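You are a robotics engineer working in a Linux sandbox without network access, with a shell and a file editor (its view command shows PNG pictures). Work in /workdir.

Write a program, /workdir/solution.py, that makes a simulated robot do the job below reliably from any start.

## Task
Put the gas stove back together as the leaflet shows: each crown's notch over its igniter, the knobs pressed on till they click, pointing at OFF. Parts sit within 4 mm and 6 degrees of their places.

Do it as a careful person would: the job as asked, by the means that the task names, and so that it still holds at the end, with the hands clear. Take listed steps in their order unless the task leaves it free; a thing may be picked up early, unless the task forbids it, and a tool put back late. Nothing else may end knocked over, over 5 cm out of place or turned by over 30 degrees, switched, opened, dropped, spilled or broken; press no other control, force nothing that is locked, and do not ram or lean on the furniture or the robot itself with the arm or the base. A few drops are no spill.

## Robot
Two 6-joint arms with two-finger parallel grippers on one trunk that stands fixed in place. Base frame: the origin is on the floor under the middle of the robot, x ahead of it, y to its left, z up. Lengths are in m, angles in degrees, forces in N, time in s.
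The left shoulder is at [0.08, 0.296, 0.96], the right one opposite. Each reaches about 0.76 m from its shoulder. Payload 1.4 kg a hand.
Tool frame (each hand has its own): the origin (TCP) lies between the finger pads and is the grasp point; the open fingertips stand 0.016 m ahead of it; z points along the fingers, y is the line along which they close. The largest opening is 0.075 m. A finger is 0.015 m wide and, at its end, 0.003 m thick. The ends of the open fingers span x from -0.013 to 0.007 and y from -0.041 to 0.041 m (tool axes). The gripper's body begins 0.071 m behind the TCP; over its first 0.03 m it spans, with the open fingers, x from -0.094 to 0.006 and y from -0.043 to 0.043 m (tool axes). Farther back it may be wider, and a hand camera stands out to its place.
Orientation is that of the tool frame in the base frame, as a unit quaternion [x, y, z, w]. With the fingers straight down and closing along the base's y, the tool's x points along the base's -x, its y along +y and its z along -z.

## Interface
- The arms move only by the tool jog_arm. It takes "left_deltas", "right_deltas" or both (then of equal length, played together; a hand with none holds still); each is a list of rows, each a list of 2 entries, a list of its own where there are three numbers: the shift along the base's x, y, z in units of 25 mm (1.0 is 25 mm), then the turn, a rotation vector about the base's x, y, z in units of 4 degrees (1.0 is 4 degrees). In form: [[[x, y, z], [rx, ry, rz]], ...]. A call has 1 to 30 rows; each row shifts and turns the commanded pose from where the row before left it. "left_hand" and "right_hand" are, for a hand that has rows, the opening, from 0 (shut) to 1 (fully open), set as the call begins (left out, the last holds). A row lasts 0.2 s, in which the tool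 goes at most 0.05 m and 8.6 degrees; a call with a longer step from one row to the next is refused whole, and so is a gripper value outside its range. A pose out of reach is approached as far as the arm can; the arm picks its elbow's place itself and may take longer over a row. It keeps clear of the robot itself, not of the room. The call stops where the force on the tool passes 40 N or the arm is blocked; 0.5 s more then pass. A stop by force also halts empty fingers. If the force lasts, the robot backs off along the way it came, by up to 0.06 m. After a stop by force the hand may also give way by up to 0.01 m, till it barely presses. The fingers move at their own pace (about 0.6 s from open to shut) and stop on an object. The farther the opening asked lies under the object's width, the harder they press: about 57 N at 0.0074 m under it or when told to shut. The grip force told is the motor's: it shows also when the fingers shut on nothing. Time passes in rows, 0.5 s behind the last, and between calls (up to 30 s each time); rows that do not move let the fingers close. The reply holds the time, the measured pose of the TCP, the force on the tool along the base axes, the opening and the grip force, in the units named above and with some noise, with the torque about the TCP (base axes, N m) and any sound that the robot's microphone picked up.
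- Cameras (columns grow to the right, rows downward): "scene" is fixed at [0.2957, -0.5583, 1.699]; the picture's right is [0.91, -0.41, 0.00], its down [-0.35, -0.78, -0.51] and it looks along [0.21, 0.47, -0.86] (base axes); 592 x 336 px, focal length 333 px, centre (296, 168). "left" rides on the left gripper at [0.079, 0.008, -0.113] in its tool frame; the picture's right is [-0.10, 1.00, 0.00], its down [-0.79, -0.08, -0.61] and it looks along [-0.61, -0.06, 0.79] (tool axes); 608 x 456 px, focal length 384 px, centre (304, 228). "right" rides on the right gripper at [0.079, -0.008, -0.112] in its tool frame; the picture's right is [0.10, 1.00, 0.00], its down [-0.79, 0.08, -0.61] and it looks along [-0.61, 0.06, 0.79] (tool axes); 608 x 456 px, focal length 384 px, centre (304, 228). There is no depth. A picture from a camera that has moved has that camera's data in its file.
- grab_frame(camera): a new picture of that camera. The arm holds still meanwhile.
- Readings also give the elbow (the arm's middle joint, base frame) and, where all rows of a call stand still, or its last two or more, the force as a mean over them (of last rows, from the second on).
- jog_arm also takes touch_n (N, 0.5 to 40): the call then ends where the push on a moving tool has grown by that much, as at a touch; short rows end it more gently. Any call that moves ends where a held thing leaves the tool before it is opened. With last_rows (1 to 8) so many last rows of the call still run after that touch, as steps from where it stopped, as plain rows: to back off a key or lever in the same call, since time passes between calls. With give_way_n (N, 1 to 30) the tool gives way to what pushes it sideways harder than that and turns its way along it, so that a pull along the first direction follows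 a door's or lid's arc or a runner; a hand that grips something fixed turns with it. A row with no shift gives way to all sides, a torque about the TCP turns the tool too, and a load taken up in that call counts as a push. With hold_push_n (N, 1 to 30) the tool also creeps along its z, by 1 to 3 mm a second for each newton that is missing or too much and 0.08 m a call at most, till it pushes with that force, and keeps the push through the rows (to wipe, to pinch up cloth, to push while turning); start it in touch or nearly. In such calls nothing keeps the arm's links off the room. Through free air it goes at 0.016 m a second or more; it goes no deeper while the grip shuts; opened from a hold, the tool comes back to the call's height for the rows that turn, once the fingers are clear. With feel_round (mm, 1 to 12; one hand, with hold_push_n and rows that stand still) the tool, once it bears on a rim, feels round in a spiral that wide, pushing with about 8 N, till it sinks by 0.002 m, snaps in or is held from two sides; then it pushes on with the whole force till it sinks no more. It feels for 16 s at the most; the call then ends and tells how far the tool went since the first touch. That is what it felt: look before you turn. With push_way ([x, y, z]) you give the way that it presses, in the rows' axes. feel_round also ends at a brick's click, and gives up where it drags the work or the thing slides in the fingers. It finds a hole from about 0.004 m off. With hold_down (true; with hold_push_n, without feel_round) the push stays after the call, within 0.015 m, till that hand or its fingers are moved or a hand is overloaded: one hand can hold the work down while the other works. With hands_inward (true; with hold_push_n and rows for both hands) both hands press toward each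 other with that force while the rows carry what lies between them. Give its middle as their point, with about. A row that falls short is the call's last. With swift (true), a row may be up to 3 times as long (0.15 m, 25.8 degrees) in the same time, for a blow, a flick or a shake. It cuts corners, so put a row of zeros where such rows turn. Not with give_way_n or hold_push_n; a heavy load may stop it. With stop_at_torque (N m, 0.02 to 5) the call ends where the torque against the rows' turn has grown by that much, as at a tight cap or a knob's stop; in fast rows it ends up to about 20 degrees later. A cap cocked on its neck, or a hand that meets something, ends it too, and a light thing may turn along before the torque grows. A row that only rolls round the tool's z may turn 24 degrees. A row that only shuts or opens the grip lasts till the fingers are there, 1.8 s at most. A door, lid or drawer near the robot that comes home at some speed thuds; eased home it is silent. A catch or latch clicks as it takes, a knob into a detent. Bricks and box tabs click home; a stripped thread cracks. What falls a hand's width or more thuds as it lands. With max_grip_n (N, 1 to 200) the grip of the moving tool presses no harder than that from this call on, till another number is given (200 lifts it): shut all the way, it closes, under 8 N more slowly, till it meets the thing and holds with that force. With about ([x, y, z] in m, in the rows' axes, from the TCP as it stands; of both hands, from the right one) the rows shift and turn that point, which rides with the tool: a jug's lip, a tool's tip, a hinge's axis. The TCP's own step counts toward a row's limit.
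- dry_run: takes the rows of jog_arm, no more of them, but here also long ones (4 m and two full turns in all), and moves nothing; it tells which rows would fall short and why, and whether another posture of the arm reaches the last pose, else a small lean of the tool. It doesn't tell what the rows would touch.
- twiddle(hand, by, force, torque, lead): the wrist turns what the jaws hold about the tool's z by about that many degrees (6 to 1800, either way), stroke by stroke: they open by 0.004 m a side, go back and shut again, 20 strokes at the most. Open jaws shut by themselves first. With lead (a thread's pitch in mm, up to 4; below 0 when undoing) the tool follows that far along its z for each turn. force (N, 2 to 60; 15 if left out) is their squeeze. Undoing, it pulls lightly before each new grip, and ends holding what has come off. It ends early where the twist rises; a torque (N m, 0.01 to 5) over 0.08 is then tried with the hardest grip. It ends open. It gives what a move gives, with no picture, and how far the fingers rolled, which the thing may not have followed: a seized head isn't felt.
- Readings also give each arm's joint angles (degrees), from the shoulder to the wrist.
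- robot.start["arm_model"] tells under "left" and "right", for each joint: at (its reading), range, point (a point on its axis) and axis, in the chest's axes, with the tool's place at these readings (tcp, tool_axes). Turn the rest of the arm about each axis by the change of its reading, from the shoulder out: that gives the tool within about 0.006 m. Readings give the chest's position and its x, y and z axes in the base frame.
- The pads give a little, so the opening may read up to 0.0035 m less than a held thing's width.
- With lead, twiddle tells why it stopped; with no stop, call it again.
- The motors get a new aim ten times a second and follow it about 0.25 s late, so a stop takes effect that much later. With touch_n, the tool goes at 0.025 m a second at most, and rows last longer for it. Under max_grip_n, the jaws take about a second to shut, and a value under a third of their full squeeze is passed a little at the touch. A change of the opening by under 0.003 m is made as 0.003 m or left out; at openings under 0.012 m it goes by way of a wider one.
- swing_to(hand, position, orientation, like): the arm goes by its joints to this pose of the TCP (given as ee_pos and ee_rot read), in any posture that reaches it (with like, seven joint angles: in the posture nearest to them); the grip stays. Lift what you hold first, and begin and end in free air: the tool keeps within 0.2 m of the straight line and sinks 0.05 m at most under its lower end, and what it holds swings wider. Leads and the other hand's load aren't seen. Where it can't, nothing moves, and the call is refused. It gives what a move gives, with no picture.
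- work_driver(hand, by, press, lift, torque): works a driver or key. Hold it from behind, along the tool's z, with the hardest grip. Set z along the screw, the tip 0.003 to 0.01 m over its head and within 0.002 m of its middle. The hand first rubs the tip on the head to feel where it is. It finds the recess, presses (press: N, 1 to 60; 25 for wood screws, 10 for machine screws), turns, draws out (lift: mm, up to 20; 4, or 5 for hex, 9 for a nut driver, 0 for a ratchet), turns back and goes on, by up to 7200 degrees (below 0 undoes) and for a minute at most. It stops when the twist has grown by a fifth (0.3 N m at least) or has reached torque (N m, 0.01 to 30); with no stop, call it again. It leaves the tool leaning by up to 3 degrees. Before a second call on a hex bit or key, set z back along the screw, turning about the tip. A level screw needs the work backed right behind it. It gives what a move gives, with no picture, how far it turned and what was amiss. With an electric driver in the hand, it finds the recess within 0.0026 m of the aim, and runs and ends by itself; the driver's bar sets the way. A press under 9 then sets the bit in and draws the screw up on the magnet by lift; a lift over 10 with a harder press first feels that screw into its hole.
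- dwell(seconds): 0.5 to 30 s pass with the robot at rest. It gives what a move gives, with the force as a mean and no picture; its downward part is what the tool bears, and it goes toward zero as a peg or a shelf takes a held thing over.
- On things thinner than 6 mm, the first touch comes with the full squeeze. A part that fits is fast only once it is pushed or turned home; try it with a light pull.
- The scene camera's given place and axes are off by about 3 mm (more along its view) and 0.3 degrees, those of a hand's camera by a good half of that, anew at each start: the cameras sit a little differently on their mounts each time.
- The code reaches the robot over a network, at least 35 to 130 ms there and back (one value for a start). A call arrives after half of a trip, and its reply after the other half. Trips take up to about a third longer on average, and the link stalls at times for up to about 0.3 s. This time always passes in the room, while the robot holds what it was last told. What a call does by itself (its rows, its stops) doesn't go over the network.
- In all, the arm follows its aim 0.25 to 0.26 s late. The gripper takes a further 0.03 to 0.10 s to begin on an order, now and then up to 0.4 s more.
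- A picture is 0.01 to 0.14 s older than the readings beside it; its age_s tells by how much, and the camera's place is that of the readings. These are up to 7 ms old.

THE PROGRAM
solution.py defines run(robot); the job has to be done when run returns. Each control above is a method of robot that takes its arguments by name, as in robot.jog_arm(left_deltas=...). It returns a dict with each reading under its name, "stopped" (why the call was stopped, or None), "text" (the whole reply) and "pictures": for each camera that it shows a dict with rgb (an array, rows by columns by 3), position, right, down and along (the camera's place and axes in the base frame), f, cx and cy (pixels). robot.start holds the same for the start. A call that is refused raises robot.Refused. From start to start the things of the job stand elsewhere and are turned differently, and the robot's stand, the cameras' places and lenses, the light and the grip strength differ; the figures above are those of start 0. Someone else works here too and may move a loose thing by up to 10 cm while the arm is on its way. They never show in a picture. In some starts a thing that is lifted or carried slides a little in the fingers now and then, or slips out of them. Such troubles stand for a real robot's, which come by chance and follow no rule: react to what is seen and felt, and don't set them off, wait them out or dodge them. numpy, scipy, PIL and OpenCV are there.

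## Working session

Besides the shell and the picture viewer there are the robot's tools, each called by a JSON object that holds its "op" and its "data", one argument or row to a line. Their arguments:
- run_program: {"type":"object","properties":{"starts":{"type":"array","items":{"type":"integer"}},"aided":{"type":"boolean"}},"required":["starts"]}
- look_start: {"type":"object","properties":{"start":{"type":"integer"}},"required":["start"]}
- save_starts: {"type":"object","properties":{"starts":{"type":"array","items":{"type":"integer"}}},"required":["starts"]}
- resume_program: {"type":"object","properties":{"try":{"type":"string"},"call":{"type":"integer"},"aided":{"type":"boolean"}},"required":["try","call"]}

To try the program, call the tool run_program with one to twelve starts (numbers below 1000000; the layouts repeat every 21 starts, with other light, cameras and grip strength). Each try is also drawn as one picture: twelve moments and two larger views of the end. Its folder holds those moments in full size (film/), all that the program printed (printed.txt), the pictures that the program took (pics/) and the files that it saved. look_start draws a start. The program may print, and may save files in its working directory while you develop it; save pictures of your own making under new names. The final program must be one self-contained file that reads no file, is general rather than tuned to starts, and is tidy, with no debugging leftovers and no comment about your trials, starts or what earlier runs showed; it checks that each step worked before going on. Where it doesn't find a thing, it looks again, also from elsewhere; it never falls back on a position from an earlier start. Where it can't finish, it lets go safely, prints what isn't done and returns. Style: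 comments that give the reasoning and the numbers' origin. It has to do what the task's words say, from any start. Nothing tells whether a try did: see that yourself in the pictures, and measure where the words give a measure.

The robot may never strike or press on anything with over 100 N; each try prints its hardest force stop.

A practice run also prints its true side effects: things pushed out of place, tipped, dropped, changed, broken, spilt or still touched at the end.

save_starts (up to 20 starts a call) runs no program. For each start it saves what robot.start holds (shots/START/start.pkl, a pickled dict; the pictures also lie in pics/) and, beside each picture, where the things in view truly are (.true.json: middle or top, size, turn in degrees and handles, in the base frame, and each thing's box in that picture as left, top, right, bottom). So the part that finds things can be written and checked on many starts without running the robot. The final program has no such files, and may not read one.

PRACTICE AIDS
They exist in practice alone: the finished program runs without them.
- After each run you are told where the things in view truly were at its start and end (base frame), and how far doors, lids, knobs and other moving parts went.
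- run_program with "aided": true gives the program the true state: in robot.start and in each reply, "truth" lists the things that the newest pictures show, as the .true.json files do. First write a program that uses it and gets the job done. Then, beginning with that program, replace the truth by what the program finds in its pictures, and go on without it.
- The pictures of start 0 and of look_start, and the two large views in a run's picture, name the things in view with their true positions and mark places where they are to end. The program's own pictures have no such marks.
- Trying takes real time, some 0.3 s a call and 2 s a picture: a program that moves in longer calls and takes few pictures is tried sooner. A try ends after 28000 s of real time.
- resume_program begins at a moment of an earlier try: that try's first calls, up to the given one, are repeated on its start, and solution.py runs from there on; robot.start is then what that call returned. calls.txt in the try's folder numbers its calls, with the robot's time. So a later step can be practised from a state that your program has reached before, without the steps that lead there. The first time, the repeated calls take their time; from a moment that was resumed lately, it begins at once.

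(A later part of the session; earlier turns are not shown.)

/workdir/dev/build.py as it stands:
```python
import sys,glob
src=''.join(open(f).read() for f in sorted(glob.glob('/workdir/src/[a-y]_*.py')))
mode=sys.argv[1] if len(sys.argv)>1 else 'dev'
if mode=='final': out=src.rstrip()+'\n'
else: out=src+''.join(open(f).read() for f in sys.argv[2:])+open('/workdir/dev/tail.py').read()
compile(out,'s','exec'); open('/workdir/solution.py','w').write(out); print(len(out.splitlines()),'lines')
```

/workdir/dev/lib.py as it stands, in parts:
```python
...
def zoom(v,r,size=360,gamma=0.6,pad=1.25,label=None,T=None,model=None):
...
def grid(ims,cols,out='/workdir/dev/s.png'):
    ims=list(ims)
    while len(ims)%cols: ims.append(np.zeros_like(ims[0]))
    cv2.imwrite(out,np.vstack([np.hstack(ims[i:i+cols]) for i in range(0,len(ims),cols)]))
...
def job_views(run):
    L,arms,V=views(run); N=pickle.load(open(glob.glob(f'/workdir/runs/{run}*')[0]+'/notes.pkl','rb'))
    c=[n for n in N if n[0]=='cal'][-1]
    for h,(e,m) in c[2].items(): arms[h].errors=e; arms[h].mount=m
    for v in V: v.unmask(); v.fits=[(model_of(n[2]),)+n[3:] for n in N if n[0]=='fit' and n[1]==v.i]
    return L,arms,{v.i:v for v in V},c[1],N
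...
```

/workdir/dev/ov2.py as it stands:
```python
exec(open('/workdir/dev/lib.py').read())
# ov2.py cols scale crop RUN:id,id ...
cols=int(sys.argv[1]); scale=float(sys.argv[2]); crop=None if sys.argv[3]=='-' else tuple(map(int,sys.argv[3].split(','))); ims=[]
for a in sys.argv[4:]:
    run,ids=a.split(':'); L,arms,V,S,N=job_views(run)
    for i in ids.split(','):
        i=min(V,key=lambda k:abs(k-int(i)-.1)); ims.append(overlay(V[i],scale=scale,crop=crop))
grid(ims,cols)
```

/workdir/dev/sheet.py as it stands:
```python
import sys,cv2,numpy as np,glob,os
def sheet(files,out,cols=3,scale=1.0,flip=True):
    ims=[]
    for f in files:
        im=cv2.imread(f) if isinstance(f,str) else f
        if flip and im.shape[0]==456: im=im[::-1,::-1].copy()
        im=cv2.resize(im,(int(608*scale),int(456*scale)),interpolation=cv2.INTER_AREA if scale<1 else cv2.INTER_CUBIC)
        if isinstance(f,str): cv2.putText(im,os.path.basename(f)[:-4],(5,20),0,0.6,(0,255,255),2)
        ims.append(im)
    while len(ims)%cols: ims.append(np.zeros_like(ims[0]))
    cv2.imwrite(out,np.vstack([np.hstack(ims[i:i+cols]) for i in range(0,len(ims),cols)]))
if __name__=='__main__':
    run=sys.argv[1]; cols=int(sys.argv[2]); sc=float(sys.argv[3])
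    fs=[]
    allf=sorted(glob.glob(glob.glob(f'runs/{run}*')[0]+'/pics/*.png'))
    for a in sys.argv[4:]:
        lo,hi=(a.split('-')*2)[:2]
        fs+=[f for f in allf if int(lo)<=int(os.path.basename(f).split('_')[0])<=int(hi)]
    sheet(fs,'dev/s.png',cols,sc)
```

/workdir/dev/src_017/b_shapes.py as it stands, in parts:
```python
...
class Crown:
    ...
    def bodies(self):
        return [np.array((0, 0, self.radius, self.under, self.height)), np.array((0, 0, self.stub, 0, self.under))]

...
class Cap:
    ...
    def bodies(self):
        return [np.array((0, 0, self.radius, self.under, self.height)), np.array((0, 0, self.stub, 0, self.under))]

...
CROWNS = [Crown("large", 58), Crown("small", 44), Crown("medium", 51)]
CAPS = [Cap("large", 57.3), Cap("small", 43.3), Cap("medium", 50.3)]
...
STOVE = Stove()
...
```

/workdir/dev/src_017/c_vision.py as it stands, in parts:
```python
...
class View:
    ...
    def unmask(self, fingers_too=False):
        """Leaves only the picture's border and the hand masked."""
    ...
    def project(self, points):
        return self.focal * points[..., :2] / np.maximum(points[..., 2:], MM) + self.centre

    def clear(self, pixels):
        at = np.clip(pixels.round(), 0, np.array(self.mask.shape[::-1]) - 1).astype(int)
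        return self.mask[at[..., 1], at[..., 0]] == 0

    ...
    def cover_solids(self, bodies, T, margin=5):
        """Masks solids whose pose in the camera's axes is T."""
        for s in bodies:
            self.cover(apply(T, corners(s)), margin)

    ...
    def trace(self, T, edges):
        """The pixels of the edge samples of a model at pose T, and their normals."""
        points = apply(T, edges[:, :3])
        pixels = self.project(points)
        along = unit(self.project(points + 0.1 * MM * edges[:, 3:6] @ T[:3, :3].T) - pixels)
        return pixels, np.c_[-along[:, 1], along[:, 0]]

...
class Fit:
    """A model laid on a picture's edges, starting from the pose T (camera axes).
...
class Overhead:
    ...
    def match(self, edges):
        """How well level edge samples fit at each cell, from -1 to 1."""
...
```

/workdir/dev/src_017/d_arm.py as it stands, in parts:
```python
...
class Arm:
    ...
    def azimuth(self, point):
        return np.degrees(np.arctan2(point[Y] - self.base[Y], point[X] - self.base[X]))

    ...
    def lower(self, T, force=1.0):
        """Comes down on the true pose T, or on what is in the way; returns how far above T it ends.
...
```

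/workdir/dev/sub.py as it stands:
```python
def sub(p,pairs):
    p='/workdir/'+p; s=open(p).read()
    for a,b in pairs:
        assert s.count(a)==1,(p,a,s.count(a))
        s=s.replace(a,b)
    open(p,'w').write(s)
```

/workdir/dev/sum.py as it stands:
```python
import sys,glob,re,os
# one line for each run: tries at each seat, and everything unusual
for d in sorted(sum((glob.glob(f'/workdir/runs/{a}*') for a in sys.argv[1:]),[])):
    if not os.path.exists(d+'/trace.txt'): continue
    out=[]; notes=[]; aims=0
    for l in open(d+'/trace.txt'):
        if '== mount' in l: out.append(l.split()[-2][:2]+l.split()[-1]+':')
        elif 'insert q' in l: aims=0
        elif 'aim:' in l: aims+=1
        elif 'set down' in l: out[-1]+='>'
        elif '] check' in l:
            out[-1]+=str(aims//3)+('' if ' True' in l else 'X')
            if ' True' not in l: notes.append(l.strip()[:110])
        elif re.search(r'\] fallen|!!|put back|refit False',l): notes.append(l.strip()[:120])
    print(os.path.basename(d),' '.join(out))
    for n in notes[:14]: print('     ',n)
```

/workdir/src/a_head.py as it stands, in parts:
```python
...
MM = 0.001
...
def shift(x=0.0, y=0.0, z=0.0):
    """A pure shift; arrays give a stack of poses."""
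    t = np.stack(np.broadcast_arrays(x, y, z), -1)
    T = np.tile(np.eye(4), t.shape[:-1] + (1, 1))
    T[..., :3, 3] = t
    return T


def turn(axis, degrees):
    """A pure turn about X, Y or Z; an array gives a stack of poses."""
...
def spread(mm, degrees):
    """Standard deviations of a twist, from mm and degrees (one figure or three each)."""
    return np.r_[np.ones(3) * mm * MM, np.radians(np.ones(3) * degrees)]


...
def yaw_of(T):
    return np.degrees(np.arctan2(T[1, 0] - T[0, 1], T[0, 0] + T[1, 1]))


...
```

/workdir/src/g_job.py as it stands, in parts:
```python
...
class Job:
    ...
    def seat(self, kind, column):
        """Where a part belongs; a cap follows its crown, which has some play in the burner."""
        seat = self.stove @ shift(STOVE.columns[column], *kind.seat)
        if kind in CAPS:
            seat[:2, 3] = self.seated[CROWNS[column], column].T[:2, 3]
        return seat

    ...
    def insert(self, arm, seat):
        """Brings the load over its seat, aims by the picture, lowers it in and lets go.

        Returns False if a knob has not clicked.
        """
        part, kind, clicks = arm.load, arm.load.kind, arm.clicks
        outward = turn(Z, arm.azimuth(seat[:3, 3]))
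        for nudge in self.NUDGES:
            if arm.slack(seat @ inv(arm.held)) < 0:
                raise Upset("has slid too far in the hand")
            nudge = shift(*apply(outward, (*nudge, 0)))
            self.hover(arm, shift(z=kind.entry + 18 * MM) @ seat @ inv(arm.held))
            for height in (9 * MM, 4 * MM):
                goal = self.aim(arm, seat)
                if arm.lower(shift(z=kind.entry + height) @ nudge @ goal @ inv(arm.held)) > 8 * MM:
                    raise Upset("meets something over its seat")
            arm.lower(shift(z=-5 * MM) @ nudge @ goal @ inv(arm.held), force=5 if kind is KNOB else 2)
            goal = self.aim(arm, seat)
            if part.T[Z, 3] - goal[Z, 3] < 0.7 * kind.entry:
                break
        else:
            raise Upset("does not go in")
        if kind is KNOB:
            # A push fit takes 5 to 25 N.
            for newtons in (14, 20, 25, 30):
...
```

View /workdir/dev/s.png

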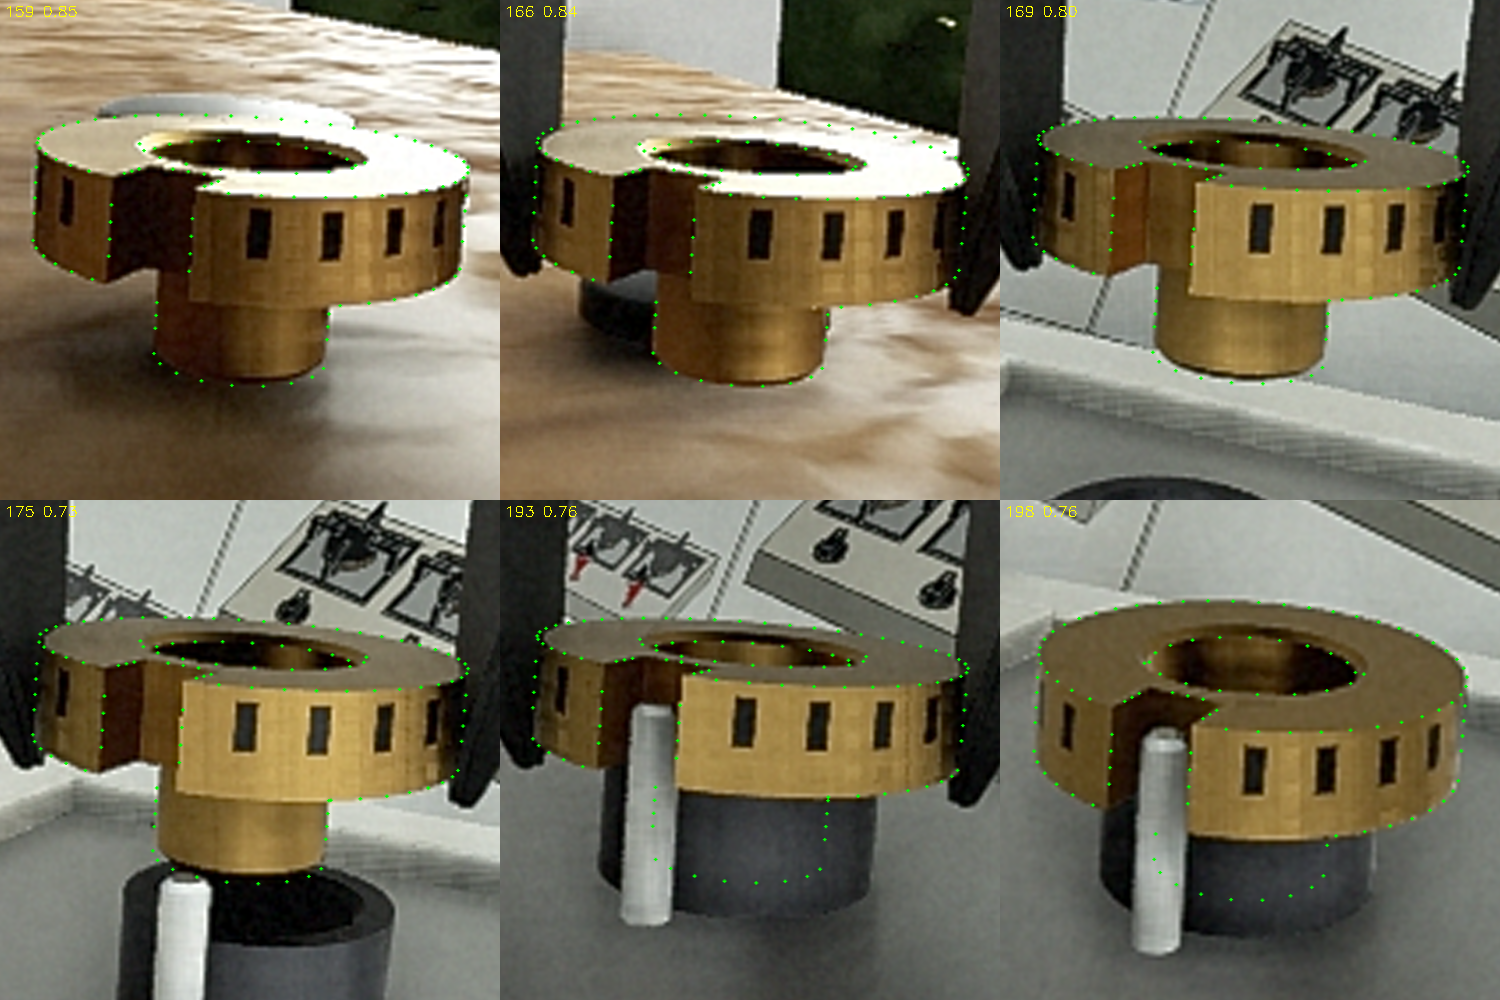

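```bash
cd /workdir; awk '/== mount small cap/,/== mount pan support 0/' runs/018_start19/trace.txt | cut -c1-140; cat > dev/z2.py <<'E'
exec(open('/workdir/dev/lib.py').read())
L,arms,V,S,N=job_views(sys.argv[1]); c=int(sys.argv[2]); k=CROWNS[c]; ims=[]
for i,v in V.items():
    st=[f for f in v.fits if f[0] is STOVE]
    if i<int(sys.argv[3]) or not st: continue
    T=st[0][2]@shift(STOVE.columns[c],*k.seat)
    if T[2,3]>0.2 or not v.clear(v.project(T[:3,3])): continue
    for m,T0,T1,sh in v.fits:
        if m in CAPS: v.cover_solids(m.bodies,T1,2)
    f=Fit(v,k,T,spread(1.5,(.5,.5,5)),(4,2.5,2)); o=inv(T)@f.T
    if f.seen: print(i,'%.2f'%f.share,(o[:3,3]*1000).round(1),'%.1f'%yaw_of(o)); ims.append(zoom(v,f,size=375,gamma=.8,pad=1.3,label=str(i)))
grid(ims[:12],4)
E
python3 dev/z2.py 018_start19 1 195
```

```text
[304] == mount small cap 1
[306] pick right lean 45 (538.9 -448.2 745.8 | 0.0 0.0 0.8) clarity 0.00 q [-17.  41. 113. -18.   2.   2.]
[308]   refit True 0.76 (0.4 1.8 -2.9 | -0.2 0.1 0.0)
[316]   lower -1.8 calls 8 (0.3 0.0 -1.8 | 0.0 0.1 0.1) F [-1.1 -0.5  0.7]
[317]   refit True 0.75 (-0.5 0.3 0.9 | -0.4 -0.2 0.0)
[321]   lower -2.1 calls 4 (-0.9 0.2 -2.1 | 0.2 -0.1 -0.1) F [ 1.   0.6 -0.2]
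[324]   rise (-0.0 0.3 26.1 | 0.0 -0.0 0.1)
[325]   refit True 0.77 (-0.3 -0.5 0.3 | -0.4 0.6 -0.2)
[325] picked (0.6 -0.8 2.4 | -0.5 0.7 -0.1) gap 0.0426
[325] insert q [26. 59. 59. 17. -1. -0.]
[328]   refit True 0.82 (0.4 0.8 -0.3 | 0.5 -1.7 0.3)
[328]   stove 0.89 129 (-0.3 0.6 0.8 | 0.3 0.0 -0.1)
[328]   aim: part off (0.3 -4.4 30.4 | 1.0 -1.7 0.4)
[333]   lower -0.0 calls 5 (-0.1 -0.2 -0.0 | -0.2 -0.2 0.0) F [-4.7 -2.8 -1.1]
[334]   refit True 0.85 (-0.2 0.2 0.1 | 0.1 -0.1 0.0)
[334]   stove 0.86 133 (-0.2 1.1 1.0 | 0.4 -0.0 -0.3)
[334]   aim: part off (-2.1 0.2 14.8 | -0.1 -0.0 0.2)
[337]   lower 0.3 calls 3 (0.2 0.5 0.3 | 0.0 0.1 -0.2) F [ 0.3 -0.1 -0.6]
[348]   lower 5.9 calls 11 (1.4 1.0 5.9 | 0.1 -0.4 -0.0) F [ 0.6  1.2 -0.9]
[349]   refit True 0.80 (0.2 -0.1 -0.0 | 0.4 -0.9 -0.1)
[349]   stove 0.80 139 (0.7 1.2 1.2 | 0.2 0.0 -0.3)
[349]   aim: part off (1.2 1.1 0.7 | 0.5 -1.2 -0.1)
[352]   rise (-4.2 -1.4 26.9 | -0.4 1.0 -0.1)
[354]   stove 0.85 136 (0.8 1.1 0.8 | 0.2 0.0 -0.2)
[354]   refit True 0.98 (-0.3 0.6 -0.6 | -0.2 1.0 0.0)
[354] check small cap True (-1.7 0.2 0.1 | 0.2 -0.2 129.9) aimed (-1.4 0.8 0.7 | 1.5 -0.6 129.9)
[354] == mount pan support 0
198 0.76 [ 0.7 -0.2 -0.2] -1.2
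277 0.77 [-0.  -0.4 -0.1] 0.0
280 0.81 [-0.1 -0.4 -0.2] -0.0
299 0.83 [-0.1 -0.5 -0.2] 0.0
304 0.76 [-0.  -0.3 -0.1] 0.0
328 0.88 [ 0.6 -0.5  0. ] -1.5
334 0.82 [ 0.9 -0.7  0.1] -1.0
349 0.51 [-0.2  0.7  0.1] 0.8
354 0.55 [-0.6  0.5  0. ] 1.3
376 0.44 [-0.5  0.4  0. ] -0.0
379 0.43 [-0.5  0.3 -0. ] 3.2
399 0.42 [-0.5  0.3  0.1] 2.4
404 0.47 [-0.5  0.3 -0. ] 3.4
420 0.36 [-0.5  0.4  0.1] 2.0
480 0.45 [-0.5 -0.3  0.1] -0.0
488 0.49 [-0.4 -0.2  0.3] 0.9
504 0.52 [-0.4 -0.2  0.2] 2.7
531 0.47 [-0.5 -0.6  0.1] -1.0
538 0.53 [-0.5  0.4 -0.2] 1.3
550 0.57 [-0.5  0.7 -0.2] 0.7
552 0.56 [-0.4  0.7 -0.4] -1.0
557 0.53 [-0.6  0.2 -0. ] 1.9
579 0.50 [-0.7  0.8 -0. ] 2.5
```

View /workdir/dev/s.png

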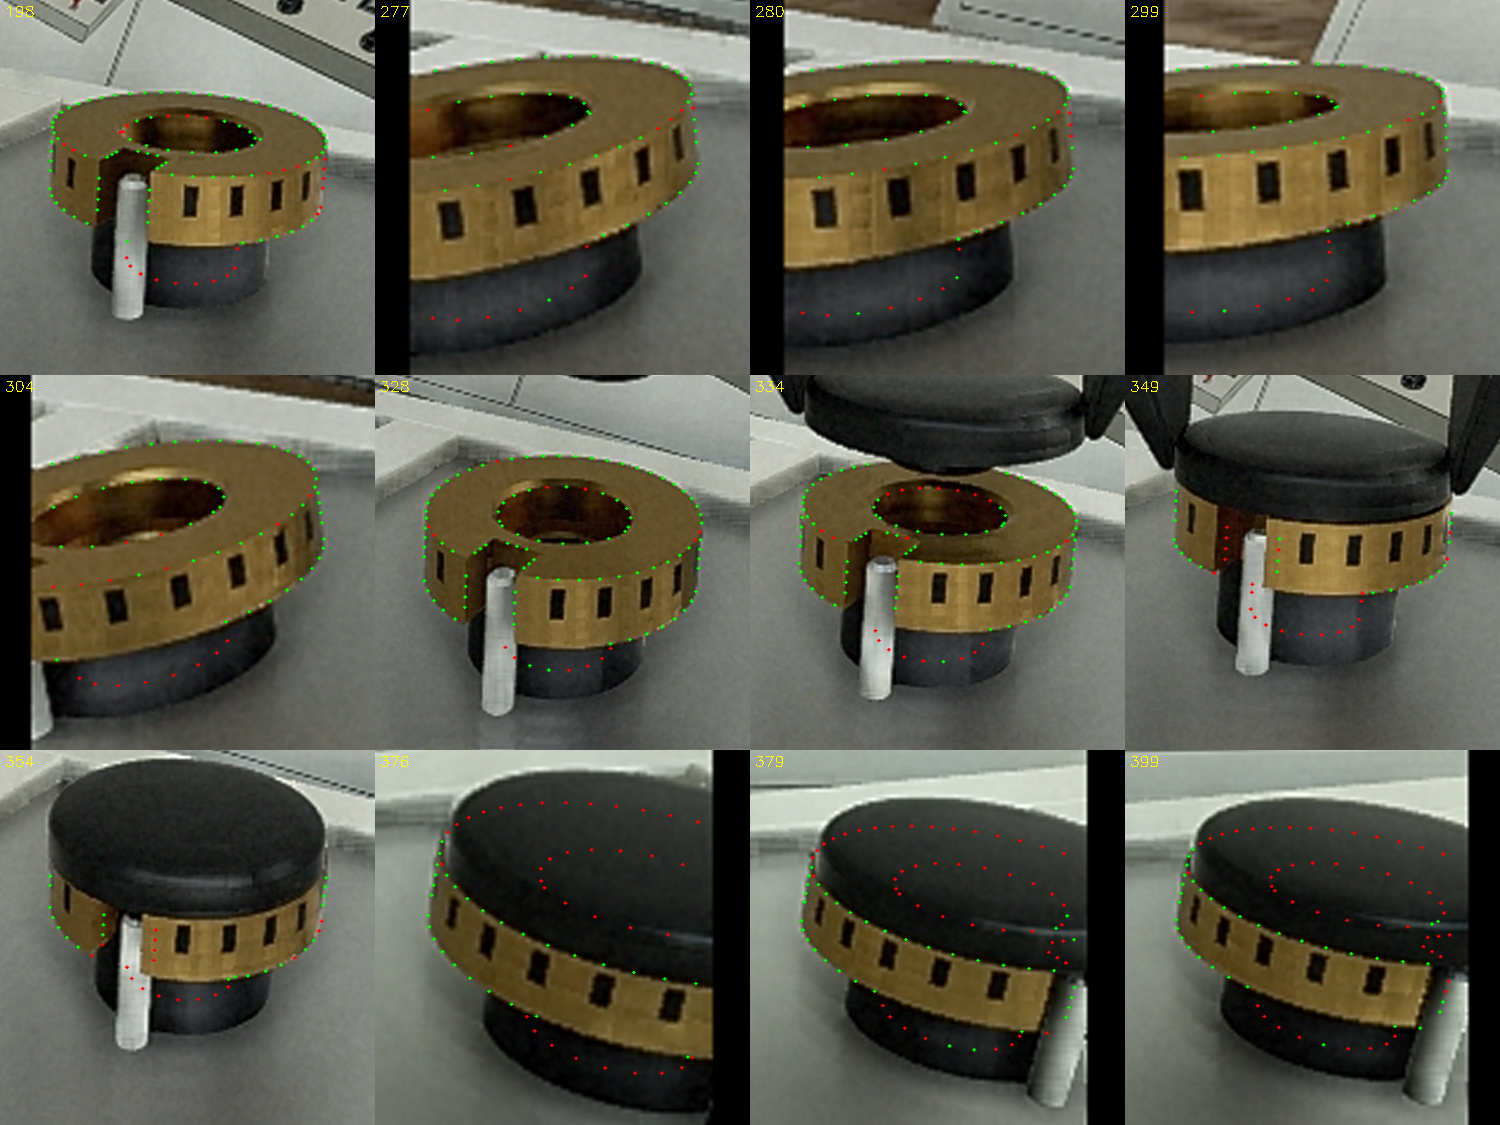

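```bash
cd /workdir; cat > dev/z3.py <<'E'
exec(open('/workdir/dev/lib.py').read())
import re
def yaw(v,c,capped):
    k=CROWNS[c]; St=[f for f in v.fits if f[0] is STOVE][0][2]; T=St@shift(STOVE.columns[c],*k.seat); v.unmask()
    if capped:
        v.cover_solids(CAPS[c].bodies[:1],[f for f in v.fits if f[0] in CAPS][-1][2],2)
    v.cover_solids([STOVE.igniters[c]],St,1); v.cover_solids([np.array((0,0,0.0142,-0.002,0.006))],T,0)
    F=[Fit(v,k,T,spread(1.5,(.3,.3,20)),(3,2.5,2),T@turn(Z,a)) for a in (-6,-3,0,3,6)]; f=max(F,key=lambda f:f.share)
    return '%5.1f(%.2f)'%(yaw_of(inv(T)@f.T),f.share)
for d in sorted(sum((glob.glob(f'runs/{a}*') for a in sys.argv[1:]),[])):
    L,arms,V,S,N=job_views(d[5:]); out={}
    for l in open(d+'/trace.txt'):
        m=re.match(r'\[(\d+)\] check (\w+) (crown|cap) True',l)
        if m:
            c=['large','small','medium'].index(m.group(2)); out.setdefault(c,[]).append(yaw(V[int(m.group(1))],c,m.group(3)=='cap'))
    print(d[5:].ljust(12),' | '.join(' -> '.join(out[c]) for c in sorted(out)))
E
python3 dev/z3.py 014_start1 017 018
```

```text
014_start10   -1.2(0.92)
014_start12   -0.1(0.96) ->   0.8(0.93) |  -0.2(0.95) ->  -0.5(0.79) |  -0.2(0.89) ->   6.8(0.90)
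017_start0    -0.1(0.94) ->   0.0(0.95) |   0.1(0.96) ->  -5.9(0.23) |   0.2(0.95) -> -11.8(0.95)
017_start10   -0.9(0.91) ->  -2.2(0.79) |  -0.3(0.94) ->   0.1(0.93) |   1.3(0.95) ->   5.9(0.92)
017_start3     0.1(0.94) ->  -0.2(1.00) |  -0.4(0.93) -> -10.6(1.00) |   3.6(0.94) ->  -0.1(0.95)
017_start8    -0.1(0.91) ->  -1.3(0.96) |   0.1(0.95) ->   0.8(1.00) |   2.7(0.97) ->  -0.8(0.92)
018_start13   -0.7(0.93) ->   0.8(0.85) |  -0.4(0.92) ->  -1.2(1.00) |   0.3(0.92) ->   0.8(0.78)
018_start15    0.0(0.93) ->  -0.3(0.90) |  -0.5(0.93) ->   0.3(0.90) |  -0.2(0.91) ->  -1.8(0.96)
018_start16   -0.6(0.96) ->   9.3(0.93) |   0.3(0.91) ->   0.7(0.91) |  -0.9(0.92) -> -10.7(0.83)
018_start19   -0.1(0.95) ->   1.5(0.97) |  -1.4(0.84) ->   0.9(0.85) |  -1.3(0.93) ->  -1.4(0.91)
018_start20    1.3(0.90) ->   1.2(1.00) |  -0.6(0.94) ->  -0.6(1.00) |   1.1(0.95) ->  -1.2(0.92)
```

```bash
cd /workdir; python3 dev/ov2.py 3 2 170,80,420,280 018_start15:317,330,350,371,397,402
```

```text
(no output)
```

View /workdir/dev/s.png

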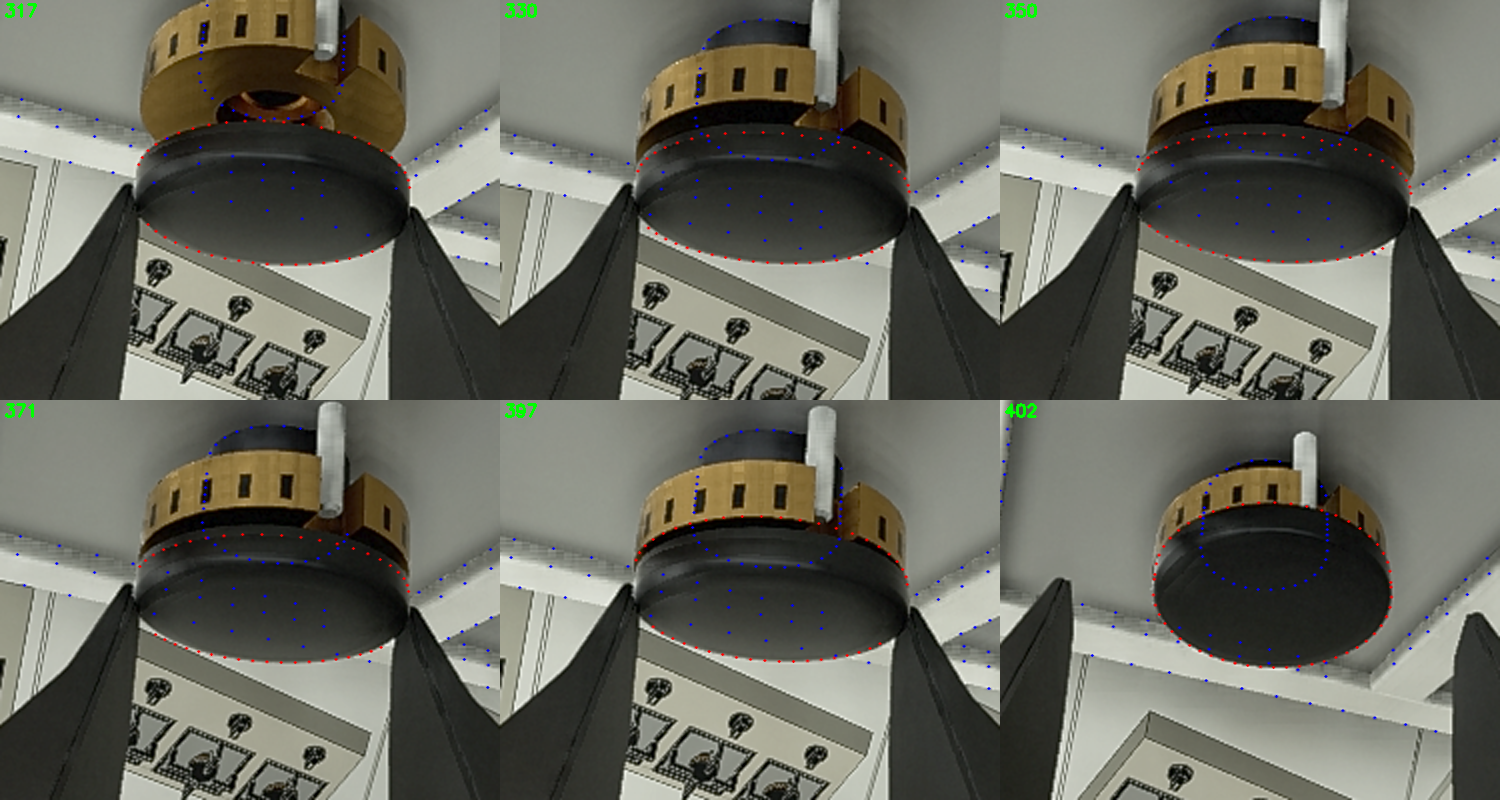

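```bash
cd /workdir; cat > /tmp/e.py <<'E'
exec(open('/workdir/dev/sub.py').read())
sub('src/g_job.py',[
('''        outward = turn(Z, arm.azimuth(seat[:3, 3]))
''','''        outward = turn(Z, arm.azimuth(seat[:3, 3]))
        # Parts go down till the seat bears them, but a cap stops just short: it would drag its crown round.
        bottom = shift(z=1.5 * MM if kind in CAPS else -5 * MM)
'''),
('''            arm.lower(shift(z=-5 * MM) @ nudge @ goal''','''            arm.lower(bottom @ nudge @ goal''')])
E
python3 /tmp/e.py; python3 dev/build.py dev dev/trace.py
```

```text
1636 lines
```

{"op": "run_program", "data": {
  "starts": [15,22,23,25,26,29]
}}

```text
start 15: the program ran to its end; ended at 1362 s after 731 calls; force stops 0; side effects: none; picture: runs/019_start15/film.png
truly, at the start (base frame, m): gas stove middle [0.618, -0.025, 0.776], turned -92.0 degrees; large burner crown middle [0.434, 0.107, 0.751], turned -76.0 degrees; large burner cap middle [0.414, -0.097, 0.746], turned 54.0 degrees; square pan support middle [0.707, 0.328, 0.762], turned -156.0 degrees; small burner crown middle [0.444, -0.433, 0.751], turned 106.0 degrees; small burner cap middle [0.371, -0.369, 0.746], turned 69.0 degrees; square pan support middle [0.45, 0.324, 0.762], turned -3.0 degrees; medium burner crown middle [0.526, -0.304, 0.751], turned 113.0 degrees; medium burner cap middle [0.386, -0.282, 0.746], turned 11.0 degrees; square pan support middle [0.679, -0.359, 0.762], turned 73.0 degrees; control knob middle [0.399, 0.212, 0.751], turned -42.0 degrees; control knob middle [0.396, -0.199, 0.751], turned -117.0 degrees; control knob middle [0.573, 0.359, 0.751], turned 67.0 degrees
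truly, at the end (base frame, m): gas stove middle [0.618, -0.025, 0.776], turned -92.0 degrees; large burner crown middle [0.644, 0.111, 0.805], turned -92.0 degrees; large burner cap middle [0.643, 0.112, 0.816], turned 121.0 degrees; square pan support middle [0.639, -0.025, 0.814], turned 178.0 degrees; small burner crown middle [0.639, -0.025, 0.805], turned -92.0 degrees; small burner cap middle [0.638, -0.025, 0.816], turned 65.0 degrees; square pan support middle [0.644, 0.109, 0.814], turned -2.0 degrees; medium burner crown middle [0.634, -0.16, 0.805], turned -92.0 degrees; medium burner cap middle [0.634, -0.159, 0.816], turned 0.0 degrees; square pan support middle [0.634, -0.161, 0.814], turned 88.0 degrees; control knob middle [0.534, 0.114, 0.812], turned -92.0 degrees; control knob middle [0.524, -0.156, 0.812], turned -91.0 degrees; control knob middle [0.529, -0.021, 0.812], turned -91.0 degrees
The stove is put together.

start 22: the program ran to its end; ended at 1326 s after 761 calls; force stops 0; side effects: none; picture: runs/019_start22/film.png
truly, at the start (base frame, m): gas stove middle [0.595, -0.074, 0.776], turned -98.0 degrees; large burner crown middle [0.374, 0.008, 0.751], turned 139.0 degrees; large burner cap middle [0.392, -0.161, 0.746], turned -66.0 degrees; square pan support middle [0.614, 0.256, 0.762], turned 9.0 degrees; small burner crown middle [0.474, -0.513, 0.751], turned 88.0 degrees; small burner cap middle [0.493, -0.585, 0.746], turned -156.0 degrees; square pan support middle [0.458, 0.272, 0.762], turned -15.0 degrees; medium burner crown middle [0.501, -0.365, 0.751], turned -7.0 degrees; medium burner cap middle [0.374, -0.375, 0.746], turned 63.0 degrees; square pan support middle [0.721, -0.502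, 0.762], turned -5.0 degrees; control knob middle [0.376, 0.107, 0.751], turned 69.0 degrees; control knob middle [0.389, -0.299, 0.751], turned -24.0 degrees; control knob middle [0.462, 0.421, 0.751], turned -111.0 degrees
truly, at the end (base frame, m): gas stove middle [0.595, -0.074, 0.776], turned -98.0 degrees; large burner crown middle [0.635, 0.058, 0.805], turned -98.0 degrees; large burner cap middle [0.635, 0.059, 0.816], turned -15.0 degrees; square pan support middle [0.617, -0.076, 0.814], turned -8.0 degrees; small burner crown middle [0.616, -0.077, 0.805], turned -97.0 degrees; small burner cap middle [0.616, -0.076, 0.816], turned -94.0 degrees; square pan support middle [0.634, 0.056, 0.814], turned -8.0 degrees; medium burner crown middle [0.599, -0.211, 0.805], turned -97.0 degrees; medium burner cap middle [0.6, -0.21, 0.816], turned 85.0 degrees; square pan support middle [0.6, -0.21, 0.814], turned -8.0 degrees; control knob middle [0.508, -0.062, 0.812], turned -98.0 degrees; control knob middle [0.49, -0.196, 0.812], turned -97.0 degrees; control knob middle [0.525, 0.071, 0.812], turned -98.0 degrees
The stove is put together.

start 23: the program ran to its end; ended at 1331 s after 779 calls; force stops 0; side effects: none; picture: runs/019_start23/film.png
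truly, at the start (base frame, m): gas stove middle [0.596, -0.022, 0.776], turned -89.0 degrees; large burner crown middle [0.394, 0.072, 0.751], turned 72.0 degrees; large burner cap middle [0.401, -0.026, 0.746], turned -59.0 degrees; square pan support middle [0.63, 0.325, 0.762], turned -161.0 degrees; small burner crown middle [0.479, -0.345, 0.751], turned 75.0 degrees; small burner cap middle [0.499, -0.444, 0.746], turned -16.0 degrees; square pan support middle [0.466, 0.286, 0.762], turned -82.0 degrees; medium burner crown middle [0.566, -0.304, 0.751], turned -17.0 degrees; medium burner cap middle [0.404, -0.111, 0.746], turned -83.0 degrees; square pan support middle [0.647, -0.421, 0.762], turned 4.0 degrees; control knob middle [0.373, 0.148, 0.751], turned 1.0 degrees; control knob middle [0.343, -0.25, 0.751], turned -37.0 degrees; control knob middle [0.371, 0.4, 0.751], turned 177.0 degrees
truly, at the end (base frame, m): gas stove middle [0.596, -0.022, 0.776], turned -89.0 degrees; large burner crown middle [0.615, 0.114, 0.805], turned -89.0 degrees; large burner cap middle [0.614, 0.115, 0.816], turned -12.0 degrees; square pan support middle [0.617, -0.021, 0.814], turned -179.0 degrees; small burner crown middle [0.619, -0.021, 0.805], turned -89.0 degrees; small burner cap middle [0.618, -0.02, 0.816], turned 30.0 degrees; square pan support middle [0.615, 0.113, 0.814], turned -89.0 degrees; medium burner crown middle [0.62, -0.156, 0.805], turned -90.0 degrees; medium burner cap middle [0.62, -0.156, 0.816], turned -101.0 degrees; square pan support middle [0.62, -0.156, 0.814], turned 1.0 degrees; control knob middle [0.508, -0.023, 0.812], turned -89.0 degrees; control knob middle [0.51, -0.158, 0.812], turned -89.0 degrees; control knob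 middle [0.506, 0.112, 0.812], turned -89.0 degrees
The stove is put together.

start 25: the program ran to its end; ended at 1289 s after 728 calls; force stops 0; side effects: none; picture: runs/019_start25/film.png
truly, at the start (base frame, m): gas stove middle [0.594, -0.049, 0.776], turned -91.0 degrees; large burner crown middle [0.402, 0.119, 0.751], turned -134.0 degrees; large burner cap middle [0.376, -0.017, 0.746], turned 147.0 degrees; square pan support middle [0.663, 0.315, 0.762], turned 141.0 degrees; small burner crown middle [0.471, -0.407, 0.751], turned -84.0 degrees; small burner cap middle [0.454, -0.504, 0.746], turned 176.0 degrees; square pan support middle [0.458, 0.249, 0.762], turned 165.0 degrees; medium burner crown middle [0.482, -0.316, 0.751], turned -5.0 degrees; medium burner cap middle [0.381, -0.334, 0.746], turned 105.0 degrees; square pan support middle [0.646, -0.386, 0.762], turned 162.0 degrees; control knob middle [0.353, 0.233, 0.751], turned -172.0 degrees; control knob middle [0.365, -0.174, 0.751], turned -113.0 degrees; control knob middle [0.454, 0.368, 0.751], turned 97.0 degrees
truly, at the end (base frame, m): gas stove middle [0.594, -0.049, 0.776], turned -91.0 degrees; large burner crown middle [0.617, 0.087, 0.805], turned -91.0 degrees; large burner cap middle [0.617, 0.088, 0.816], turned -154.0 degrees; square pan support middle [0.615, -0.049, 0.814], turned 89.0 degrees; small burner crown middle [0.615, -0.049, 0.805], turned -91.0 degrees; small burner cap middle [0.615, -0.049, 0.816], turned -138.0 degrees; square pan support middle [0.617, 0.086, 0.814], turned 179.0 degrees; medium burner crown middle [0.613, -0.185, 0.805], turned -91.0 degrees; medium burner cap middle [0.612, -0.185, 0.816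], turned 116.0 degrees; square pan support middle [0.613, -0.184, 0.814], turned 179.0 degrees; control knob middle [0.507, 0.087, 0.812], turned -91.0 degrees; control knob middle [0.503, -0.183, 0.812], turned -90.0 degrees; control knob middle [0.505, -0.048, 0.812], turned -91.0 degrees
The pan support slipped out.
The stove is put together.

start 26: the program ran to its end; ended at 1458 s after 800 calls; force stops 0; side effects: none; picture: runs/019_start26/film.png
truly, at the start (base frame, m): gas stove middle [0.603, -0.031, 0.776], turned -91.0 degrees; large burner crown middle [0.416, 0.107, 0.751], turned 74.0 degrees; large burner cap middle [0.392, -0.023, 0.746], turned -92.0 degrees; square pan support middle [0.698, 0.308, 0.762], turned 124.0 degrees; small burner crown middle [0.453, -0.472, 0.751], turned 79.0 degrees; small burner cap middle [0.384, -0.332, 0.746], turned 8.0 degrees; square pan support middle [0.47, 0.26, 0.762], turned -89.0 degrees; medium burner crown middle [0.491, -0.308, 0.751], turned 24.0 degrees; medium burner cap middle [0.368, -0.119, 0.746], turned -47.0 degrees; square pan support middle [0.616, -0.369, 0.762], turned -161.0 degrees; control knob middle [0.372, 0.252, 0.751], turned 157.0 degrees; control knob middle [0.379, -0.259, 0.751], turned -30.0 degrees; control knob middle [0.414, 0.475, 0.751], turned 125.0 degrees
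truly, at the end (base frame, m): gas stove middle [0.603, -0.031, 0.776], turned -91.0 degrees; large burner crown middle [0.627, 0.104, 0.805], turned -91.0 degrees; large burner cap middle [0.627, 0.105, 0.816], turned -46.0 degrees; square pan support middle [0.624, -0.03, 0.814], turned 89.0 degrees; small burner crown middle [0.624, -0.032, 0.805], turned -91.0 degrees; small burner cap middle [0.623, -0.033, 0.816], turned -4.0 degrees; square pan support middle [0.627, 0.104, 0.814], turned -91.0 degrees; medium burner crown middle [0.621, -0.167, 0.805], turned -91.0 degrees; medium burner cap middle [0.62, -0.167, 0.816], turned -70.0 degrees; square pan support middle [0.621, -0.168, 0.814], turned 179.0 degrees; control knob middle [0.514, -0.029, 0.812], turned -92.0 degrees; control knob middle [0.517, 0.106, 0.812], turned -91.0 degrees; control knob middle [0.512, -0.164, 0.812], turned -91.0 degrees
The stove is put together.

start 29: the program ran to its end; ended at 1942 s after 1181 calls; force stops 0; side effects: none; picture: runs/019_start29/film.png
truly, at the start (base frame, m): gas stove middle [0.656, -0.064, 0.776], turned -90.0 degrees; large burner crown middle [0.42, 0.053, 0.751], turned -119.0 degrees; large burner cap middle [0.459, -0.125, 0.746], turned -20.0 degrees; square pan support middle [0.676, 0.29, 0.762], turned 54.0 degrees; small burner crown middle [0.511, -0.525, 0.751], turned -108.0 degrees; small burner cap middle [0.454, -0.445, 0.746], turned 63.0 degrees; square pan support middle [0.497, 0.249, 0.762], turned 67.0 degrees; medium burner crown middle [0.506, -0.321, 0.751], turned -108.0 degrees; medium burner cap middle [0.451, -0.216, 0.746], turned -90.0 degrees; square pan support middle [0.65,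 -0.516, 0.762], turned -157.0 degrees; control knob middle [0.424, 0.138, 0.751], turned 94.0 degrees; control knob middle [0.431, -0.359, 0.751], turned 87.0 degrees; control knob middle [0.526, 0.367, 0.751], turned 3.0 degrees
truly, at the end (base frame, m): gas stove middle [0.656, -0.064, 0.776], turned -90.0 degrees; large burner crown middle [0.677, 0.071, 0.805], turned -89.0 degrees; large burner cap middle [0.678, 0.071, 0.816], turned 42.0 degrees; square pan support middle [0.677, -0.065, 0.814], turned 1.0 degrees; small burner crown middle [0.677, -0.065, 0.805], turned -90.0 degrees; small burner cap middle [0.676, -0.065, 0.816], turned 81.0 degrees; square pan support middle [0.676, 0.071, 0.814], turned 90.0 degrees; medium burner crown middle [0.677, -0.199, 0.805], turned -91.0 degrees; medium burner cap middle [0.677, -0.2, 0.816], turned -91.0 degrees; square pan support middle [0.679, -0.198, 0.814], turned -90.0 degrees; control knob middle [0.567, -0.064, 0.812], turned -89.0 degrees; control knob middle [0.568, -0.199, 0.812], turned -89.0 degrees; control knob middle [0.567, 0.071, 0.812], turned -90.0 degrees
The pan support slipped out.
The pan support does not go in.
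The stove is put together.
```

```bash
cd /workdir; python3 dev/sum.py 019; grep -h "pick .*askew -\?[1-9]" -A9 runs/019_*/trace.txt | cut -c1-170
```

```text
019_start15 cr0:1 cr2:>1 cr1:1 ca0:1 ca2:1 ca1:1 su0:1 su2:1 su1:1 kn0:1 kn2:1 kn1:>1
019_start22 cr0:1 cr2:1 cr1:1 ca0:2 ca2:1 ca1:1 su0:1 su2:1 su1:2 kn0:1 kn2:1 kn1:>1
019_start23 cr0:>1 cr2:1 cr1:>1 ca0:3 ca2:1 ca1:1 su0:1 su2:1 su1:1 kn0:1 kn2:1 kn1:1
      [610]   refit False 0.86 (0.0 -0.0 0.0 | -0.0 -0.0 -0.0)
019_start25 cr0:1 cr2:1 cr1:1 ca0:1 ca2:1 ca1:1 su0:2 su2:1 su1:1 kn0:1 kn2:1 kn1:>1
      [469]   !! stop stopped in row 6 (left hand): the held thing left the tool; the comman
      [469] put back False
      [477] fallen pan support (659.5 316.2 851.6 | -0.7 -3.6 50.8) -> (638.4 332.5 749.2 | 0.0 0.0 39.4)
019_start26 cr0:>1 cr2:1 cr1:>1 ca0:1 ca2:1 ca1:1 su0:2 su2:1 su1:1 kn0:2 kn2:>1 kn1:1
      [602]   refit False 0.29 (-0.0 0.0 0.0 | 0.0 0.0 -0.0)
019_start29 cr0:1 cr2:1 cr1:1 ca0:2 ca2:1 ca1:2 su0:1 su2:1 su1:>7 kn0:1 kn2:>1 kn1:>1
      [445]   !! stop stopped in row 6 (right hand): the held thing left the tool; the comma
      [445] put back False
      [453] fallen pan support (634.0 -533.5 780.1 | -1.7 -0.9 22.4) -> (619.4 -535.3 745.7 | 0.0 0.0 23.7)
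      [474]   refit False 0.34 (0.0 0.0 -0.0 | -0.0 0.0 0.0)
      [716] put back True
      [733] fallen pan support (505.4 240.3 762.8 | -3.6 4.3 68.0) -> (499.8 235.6 745.7 | 0.0 0.0 68.3)
```

```bash
cd /workdir; awk '/== mount pan support 0/,/== mount knob 0/' runs/019_start29/trace.txt | grep -E "==|pick|insert|aim|check|fallen|put|set down|!!" | cut -c1-150
```

```text
[379] == mount pan support 0
[383] pick left lean 50 (497.2 236.6 745.7 | 0.0 0.0 64.9) clarity 0.00 cost 7 askew -0 q [ -1.  24. 138. -30.  18.  16.]
[403] picked (0.0 -0.4 1.3 | -0.1 -0.1 0.1) gap 0.0056
[403] insert q [-27.  56.  64.  13. -19. -17.]
[405]   aim: part off (2.8 6.2 21.6 | 2.9 0.2 -1.0)
[410]   aim: part off (-0.8 -0.0 9.3 | -0.1 -0.1 0.1)
[422]   aim: part off (-1.0 -0.5 0.7 | 0.1 0.3 0.1)
[427] check pan support True (0.5 0.0 -0.9 | 0.1 0.5 -180.0) aimed (0.5 -1.0 0.7 | -0.2 -0.5 -179.9)
[427] == mount pan support 2
[430] pick right lean 45 (629.0 -532.9 745.7 | 0.0 0.0 22.3) clarity 0.00 cost 7 askew 0 q [-32.  63.  58.  29. -35. -44.]
[445]   !! stop stopped in row 6 (right hand): the held thing left the tool; the comma
[445] put back False
[451]   fallen fit 0.92 0.94 (618.5 -536.8 742.2 | -0.8 0.5 23.4)
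[453]   fallen fit 0.97 1.00 (619.4 -535.3 742.6 | -0.9 0.5 23.7)
[453] fallen pan support (634.0 -533.5 780.1 | -1.7 -0.9 22.4) -> (619.4 -535.3 745.7 | 0.0 0.0 23.7)
[453] pick right lean 45 (619.4 -535.3 745.7 | 0.0 0.0 23.7) clarity 0.00 cost 7 askew 0 q [-14.  60.  63.  25.  34.  43.]
[471] picked (-0.6 -0.1 1.2 | -0.2 0.3 0.3) gap 0.0056
[471] insert q [10. 45. 81.  9.  8.  9.]
[474]   aim: part off (-7.0 -2.6 22.7 | 2.5 8.4 -0.7)
[479]   aim: part off (-2.0 -1.4 10.4 | -0.4 0.2 0.2)
[496]   aim: part off (0.6 0.7 0.8 | -0.2 0.8 0.0)
[501] check pan support True (-1.0 1.3 -0.4 | -0.2 0.2 -179.7) aimed (-0.7 0.6 0.8 | 0.3 -1.3 -180.0)
[501] == mount pan support 1
[504] pick left lean 40 (679.0 270.7 745.7 | 0.0 0.0 52.2) clarity 0.00 cost 22 askew 0 q [ 4. 62. 58. 28. 25. 34.]
[523] picked (-0.3 -1.3 2.2 | 0.0 -0.1 -0.1) gap 0.0056
[523] set down (498.9 236.1 745.7 | 0.0 0.0 68.7)
[540] pick right lean 50 (498.2 237.5 745.7 | 0.0 0.0 68.3) clarity 0.00 cost 10 askew 0 q [ 47.  69.  50.  12. -16. -14.]
[558] picked (0.7 0.1 -0.9 | -0.0 0.0 0.1) gap 0.0053
[558] insert q [25. 53. 70. 10. 20. 18.]
[561]   aim: part off (-4.4 6.3 39.2 | -3.0 3.4 1.0)
[567]   aim: part off (-2.7 3.6 9.6 | 0.1 0.5 0.7)
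[581]   aim: part off (-0.3 -0.9 5.7 | -0.1 0.0 0.3)
[583]   aim: part off (-1.4 -0.8 11.2 | -0.4 1.1 0.0)
[584]   aim: part off (-1.1 -0.6 11.1 | -0.4 1.0 0.0)
[598]   aim: part off (0.4 -2.6 5.4 | -0.1 -0.8 -0.4)
[600]   aim: part off (0.8 3.3 28.5 | 0.3 -0.2 0.5)
[605]   aim: part off (-2.6 0.7 14.2 | 0.1 0.1 0.3)
[622]   aim: part off (0.1 -1.1 4.1 | -0.4 0.1 -0.3)
[624]   aim: part off (-3.6 0.7 17.4 | -0.0 1.0 -0.0)
[628]   aim: part off (-1.6 0.4 14.4 | -0.2 0.1 0.2)
[645]   aim: part off (0.6 -0.1 4.6 | -0.5 0.3 -0.2)
[647]   aim: part off (-2.9 1.2 15.8 | -0.2 1.0 0.2)
[653]   aim: part off (0.3 -5.0 15.8 | 0.1 -0.4 -0.2)
[669]   aim: part off (-0.0 -1.8 3.9 | -0.2 0.6 -0.3)
[671]   aim: part off (-2.8 1.4 13.6 | -0.3 1.1 0.3)
[675]   aim: part off (-1.6 -0.4 14.6 | -0.0 0.1 0.3)
[690]   aim: part off (5.0 0.5 5.4 | -0.1 -1.3 -0.1)
[692]   aim: part off (-6.0 0.8 8.3 | -0.7 1.4 0.6)
[696]   aim: part off (-1.4 2.1 10.7 | 0.5 -0.1 0.1)
[716]   aim: part off (1.2 -1.3 3.9 | -0.3 0.6 -0.7)
[716] put back True
[731]   fallen fit 0.87 1.00 (499.8 235.6 742.4 | 0.7 -0.2 68.3)
[733]   fallen fit 0.74 1.00 (500.1 236.0 742.3 | 0.1 -0.5 68.3)
[733] fallen pan support (505.4 240.3 762.8 | -3.6 4.3 68.0) -> (499.8 235.6 745.7 | 0.0 0.0 68.3)
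[733] pick right lean 50 (499.8 235.6 745.7 | 0.0 0.0 68.3) clarity 0.00 cost 10 askew 0 q [ 46.  69.  51.  12. -17. -15.]
[753] picked (2.4 0.7 3.9 | -0.1 -0.2 0.3) gap 0.0056
[753] insert q [25. 53. 71. 10. 20. 18.]
[756]   aim: part off (-5.5 10.1 34.6 | -2.8 1.7 1.2)
[762]   aim: part off (-3.3 -1.5 12.5 | -0.0 -0.3 0.6)
[778]   aim: part off (2.8 -1.1 6.0 | -0.4 -0.3 -0.6)
[780]   aim: part off (-4.6 0.7 11.4 | -0.3 1.4 0.3)
[784]   aim: part off (-1.8 1.0 11.5 | 0.2 0.3 0.5)
[804]   aim: part off (0.4 -1.3 4.5 | -0.1 -0.1 -0.5)
[806]   aim: part off (1.2 2.4 20.4 | 0.1 0.5 0.2)
[809]   aim: part off (-4.6 -0.5 9.3 | -0.1 0.9 0.3)
[824]   aim: part off (0.5 -1.4 5.1 | -0.2 -0.6 -0.6)
[826]   aim: part off (-0.9 2.7 24.8 | 0.4 -0.0 0.4)
[831]   aim: part off (-1.6 -0.3 13.4 | -0.2 0.3 0.1)
[850]   aim: part off (-0.1 0.7 4.8 | -0.5 0.3 0.1)
[852]   aim: part off (-3.3 3.1 15.2 | 0.1 1.1 0.6)
[856]   aim: part off (-2.8 -0.1 10.5 | -0.1 2.5 0.1)
[868]   aim: part off (-0.2 -6.9 9.4 | -0.9 -0.3 -0.5)
[870]   aim: part off (0.4 0.6 19.3 | -0.2 -0.1 0.0)
[880]   aim: part off (-1.0 1.3 14.9 | 0.2 0.8 0.1)
[897]   aim: part off (5.2 -2.3 7.9 | 0.0 -1.5 -0.9)
[899]   aim: part off (-6.3 -3.1 10.9 | -0.3 1.6 -0.1)
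[906]   aim: part off (-3.4 0.8 8.2 | -0.2 0.4 0.4)
[925]   aim: part off (-0.4 -1.1 1.4 | 0.0 0.3 0.2)
[930] check pan support True (0.8 -0.1 -0.6 | 0.2 -0.1 90.5) aimed (1.1 -0.4 1.4 | -0.2 0.3 90.2)
[930] == mount knob 0
```

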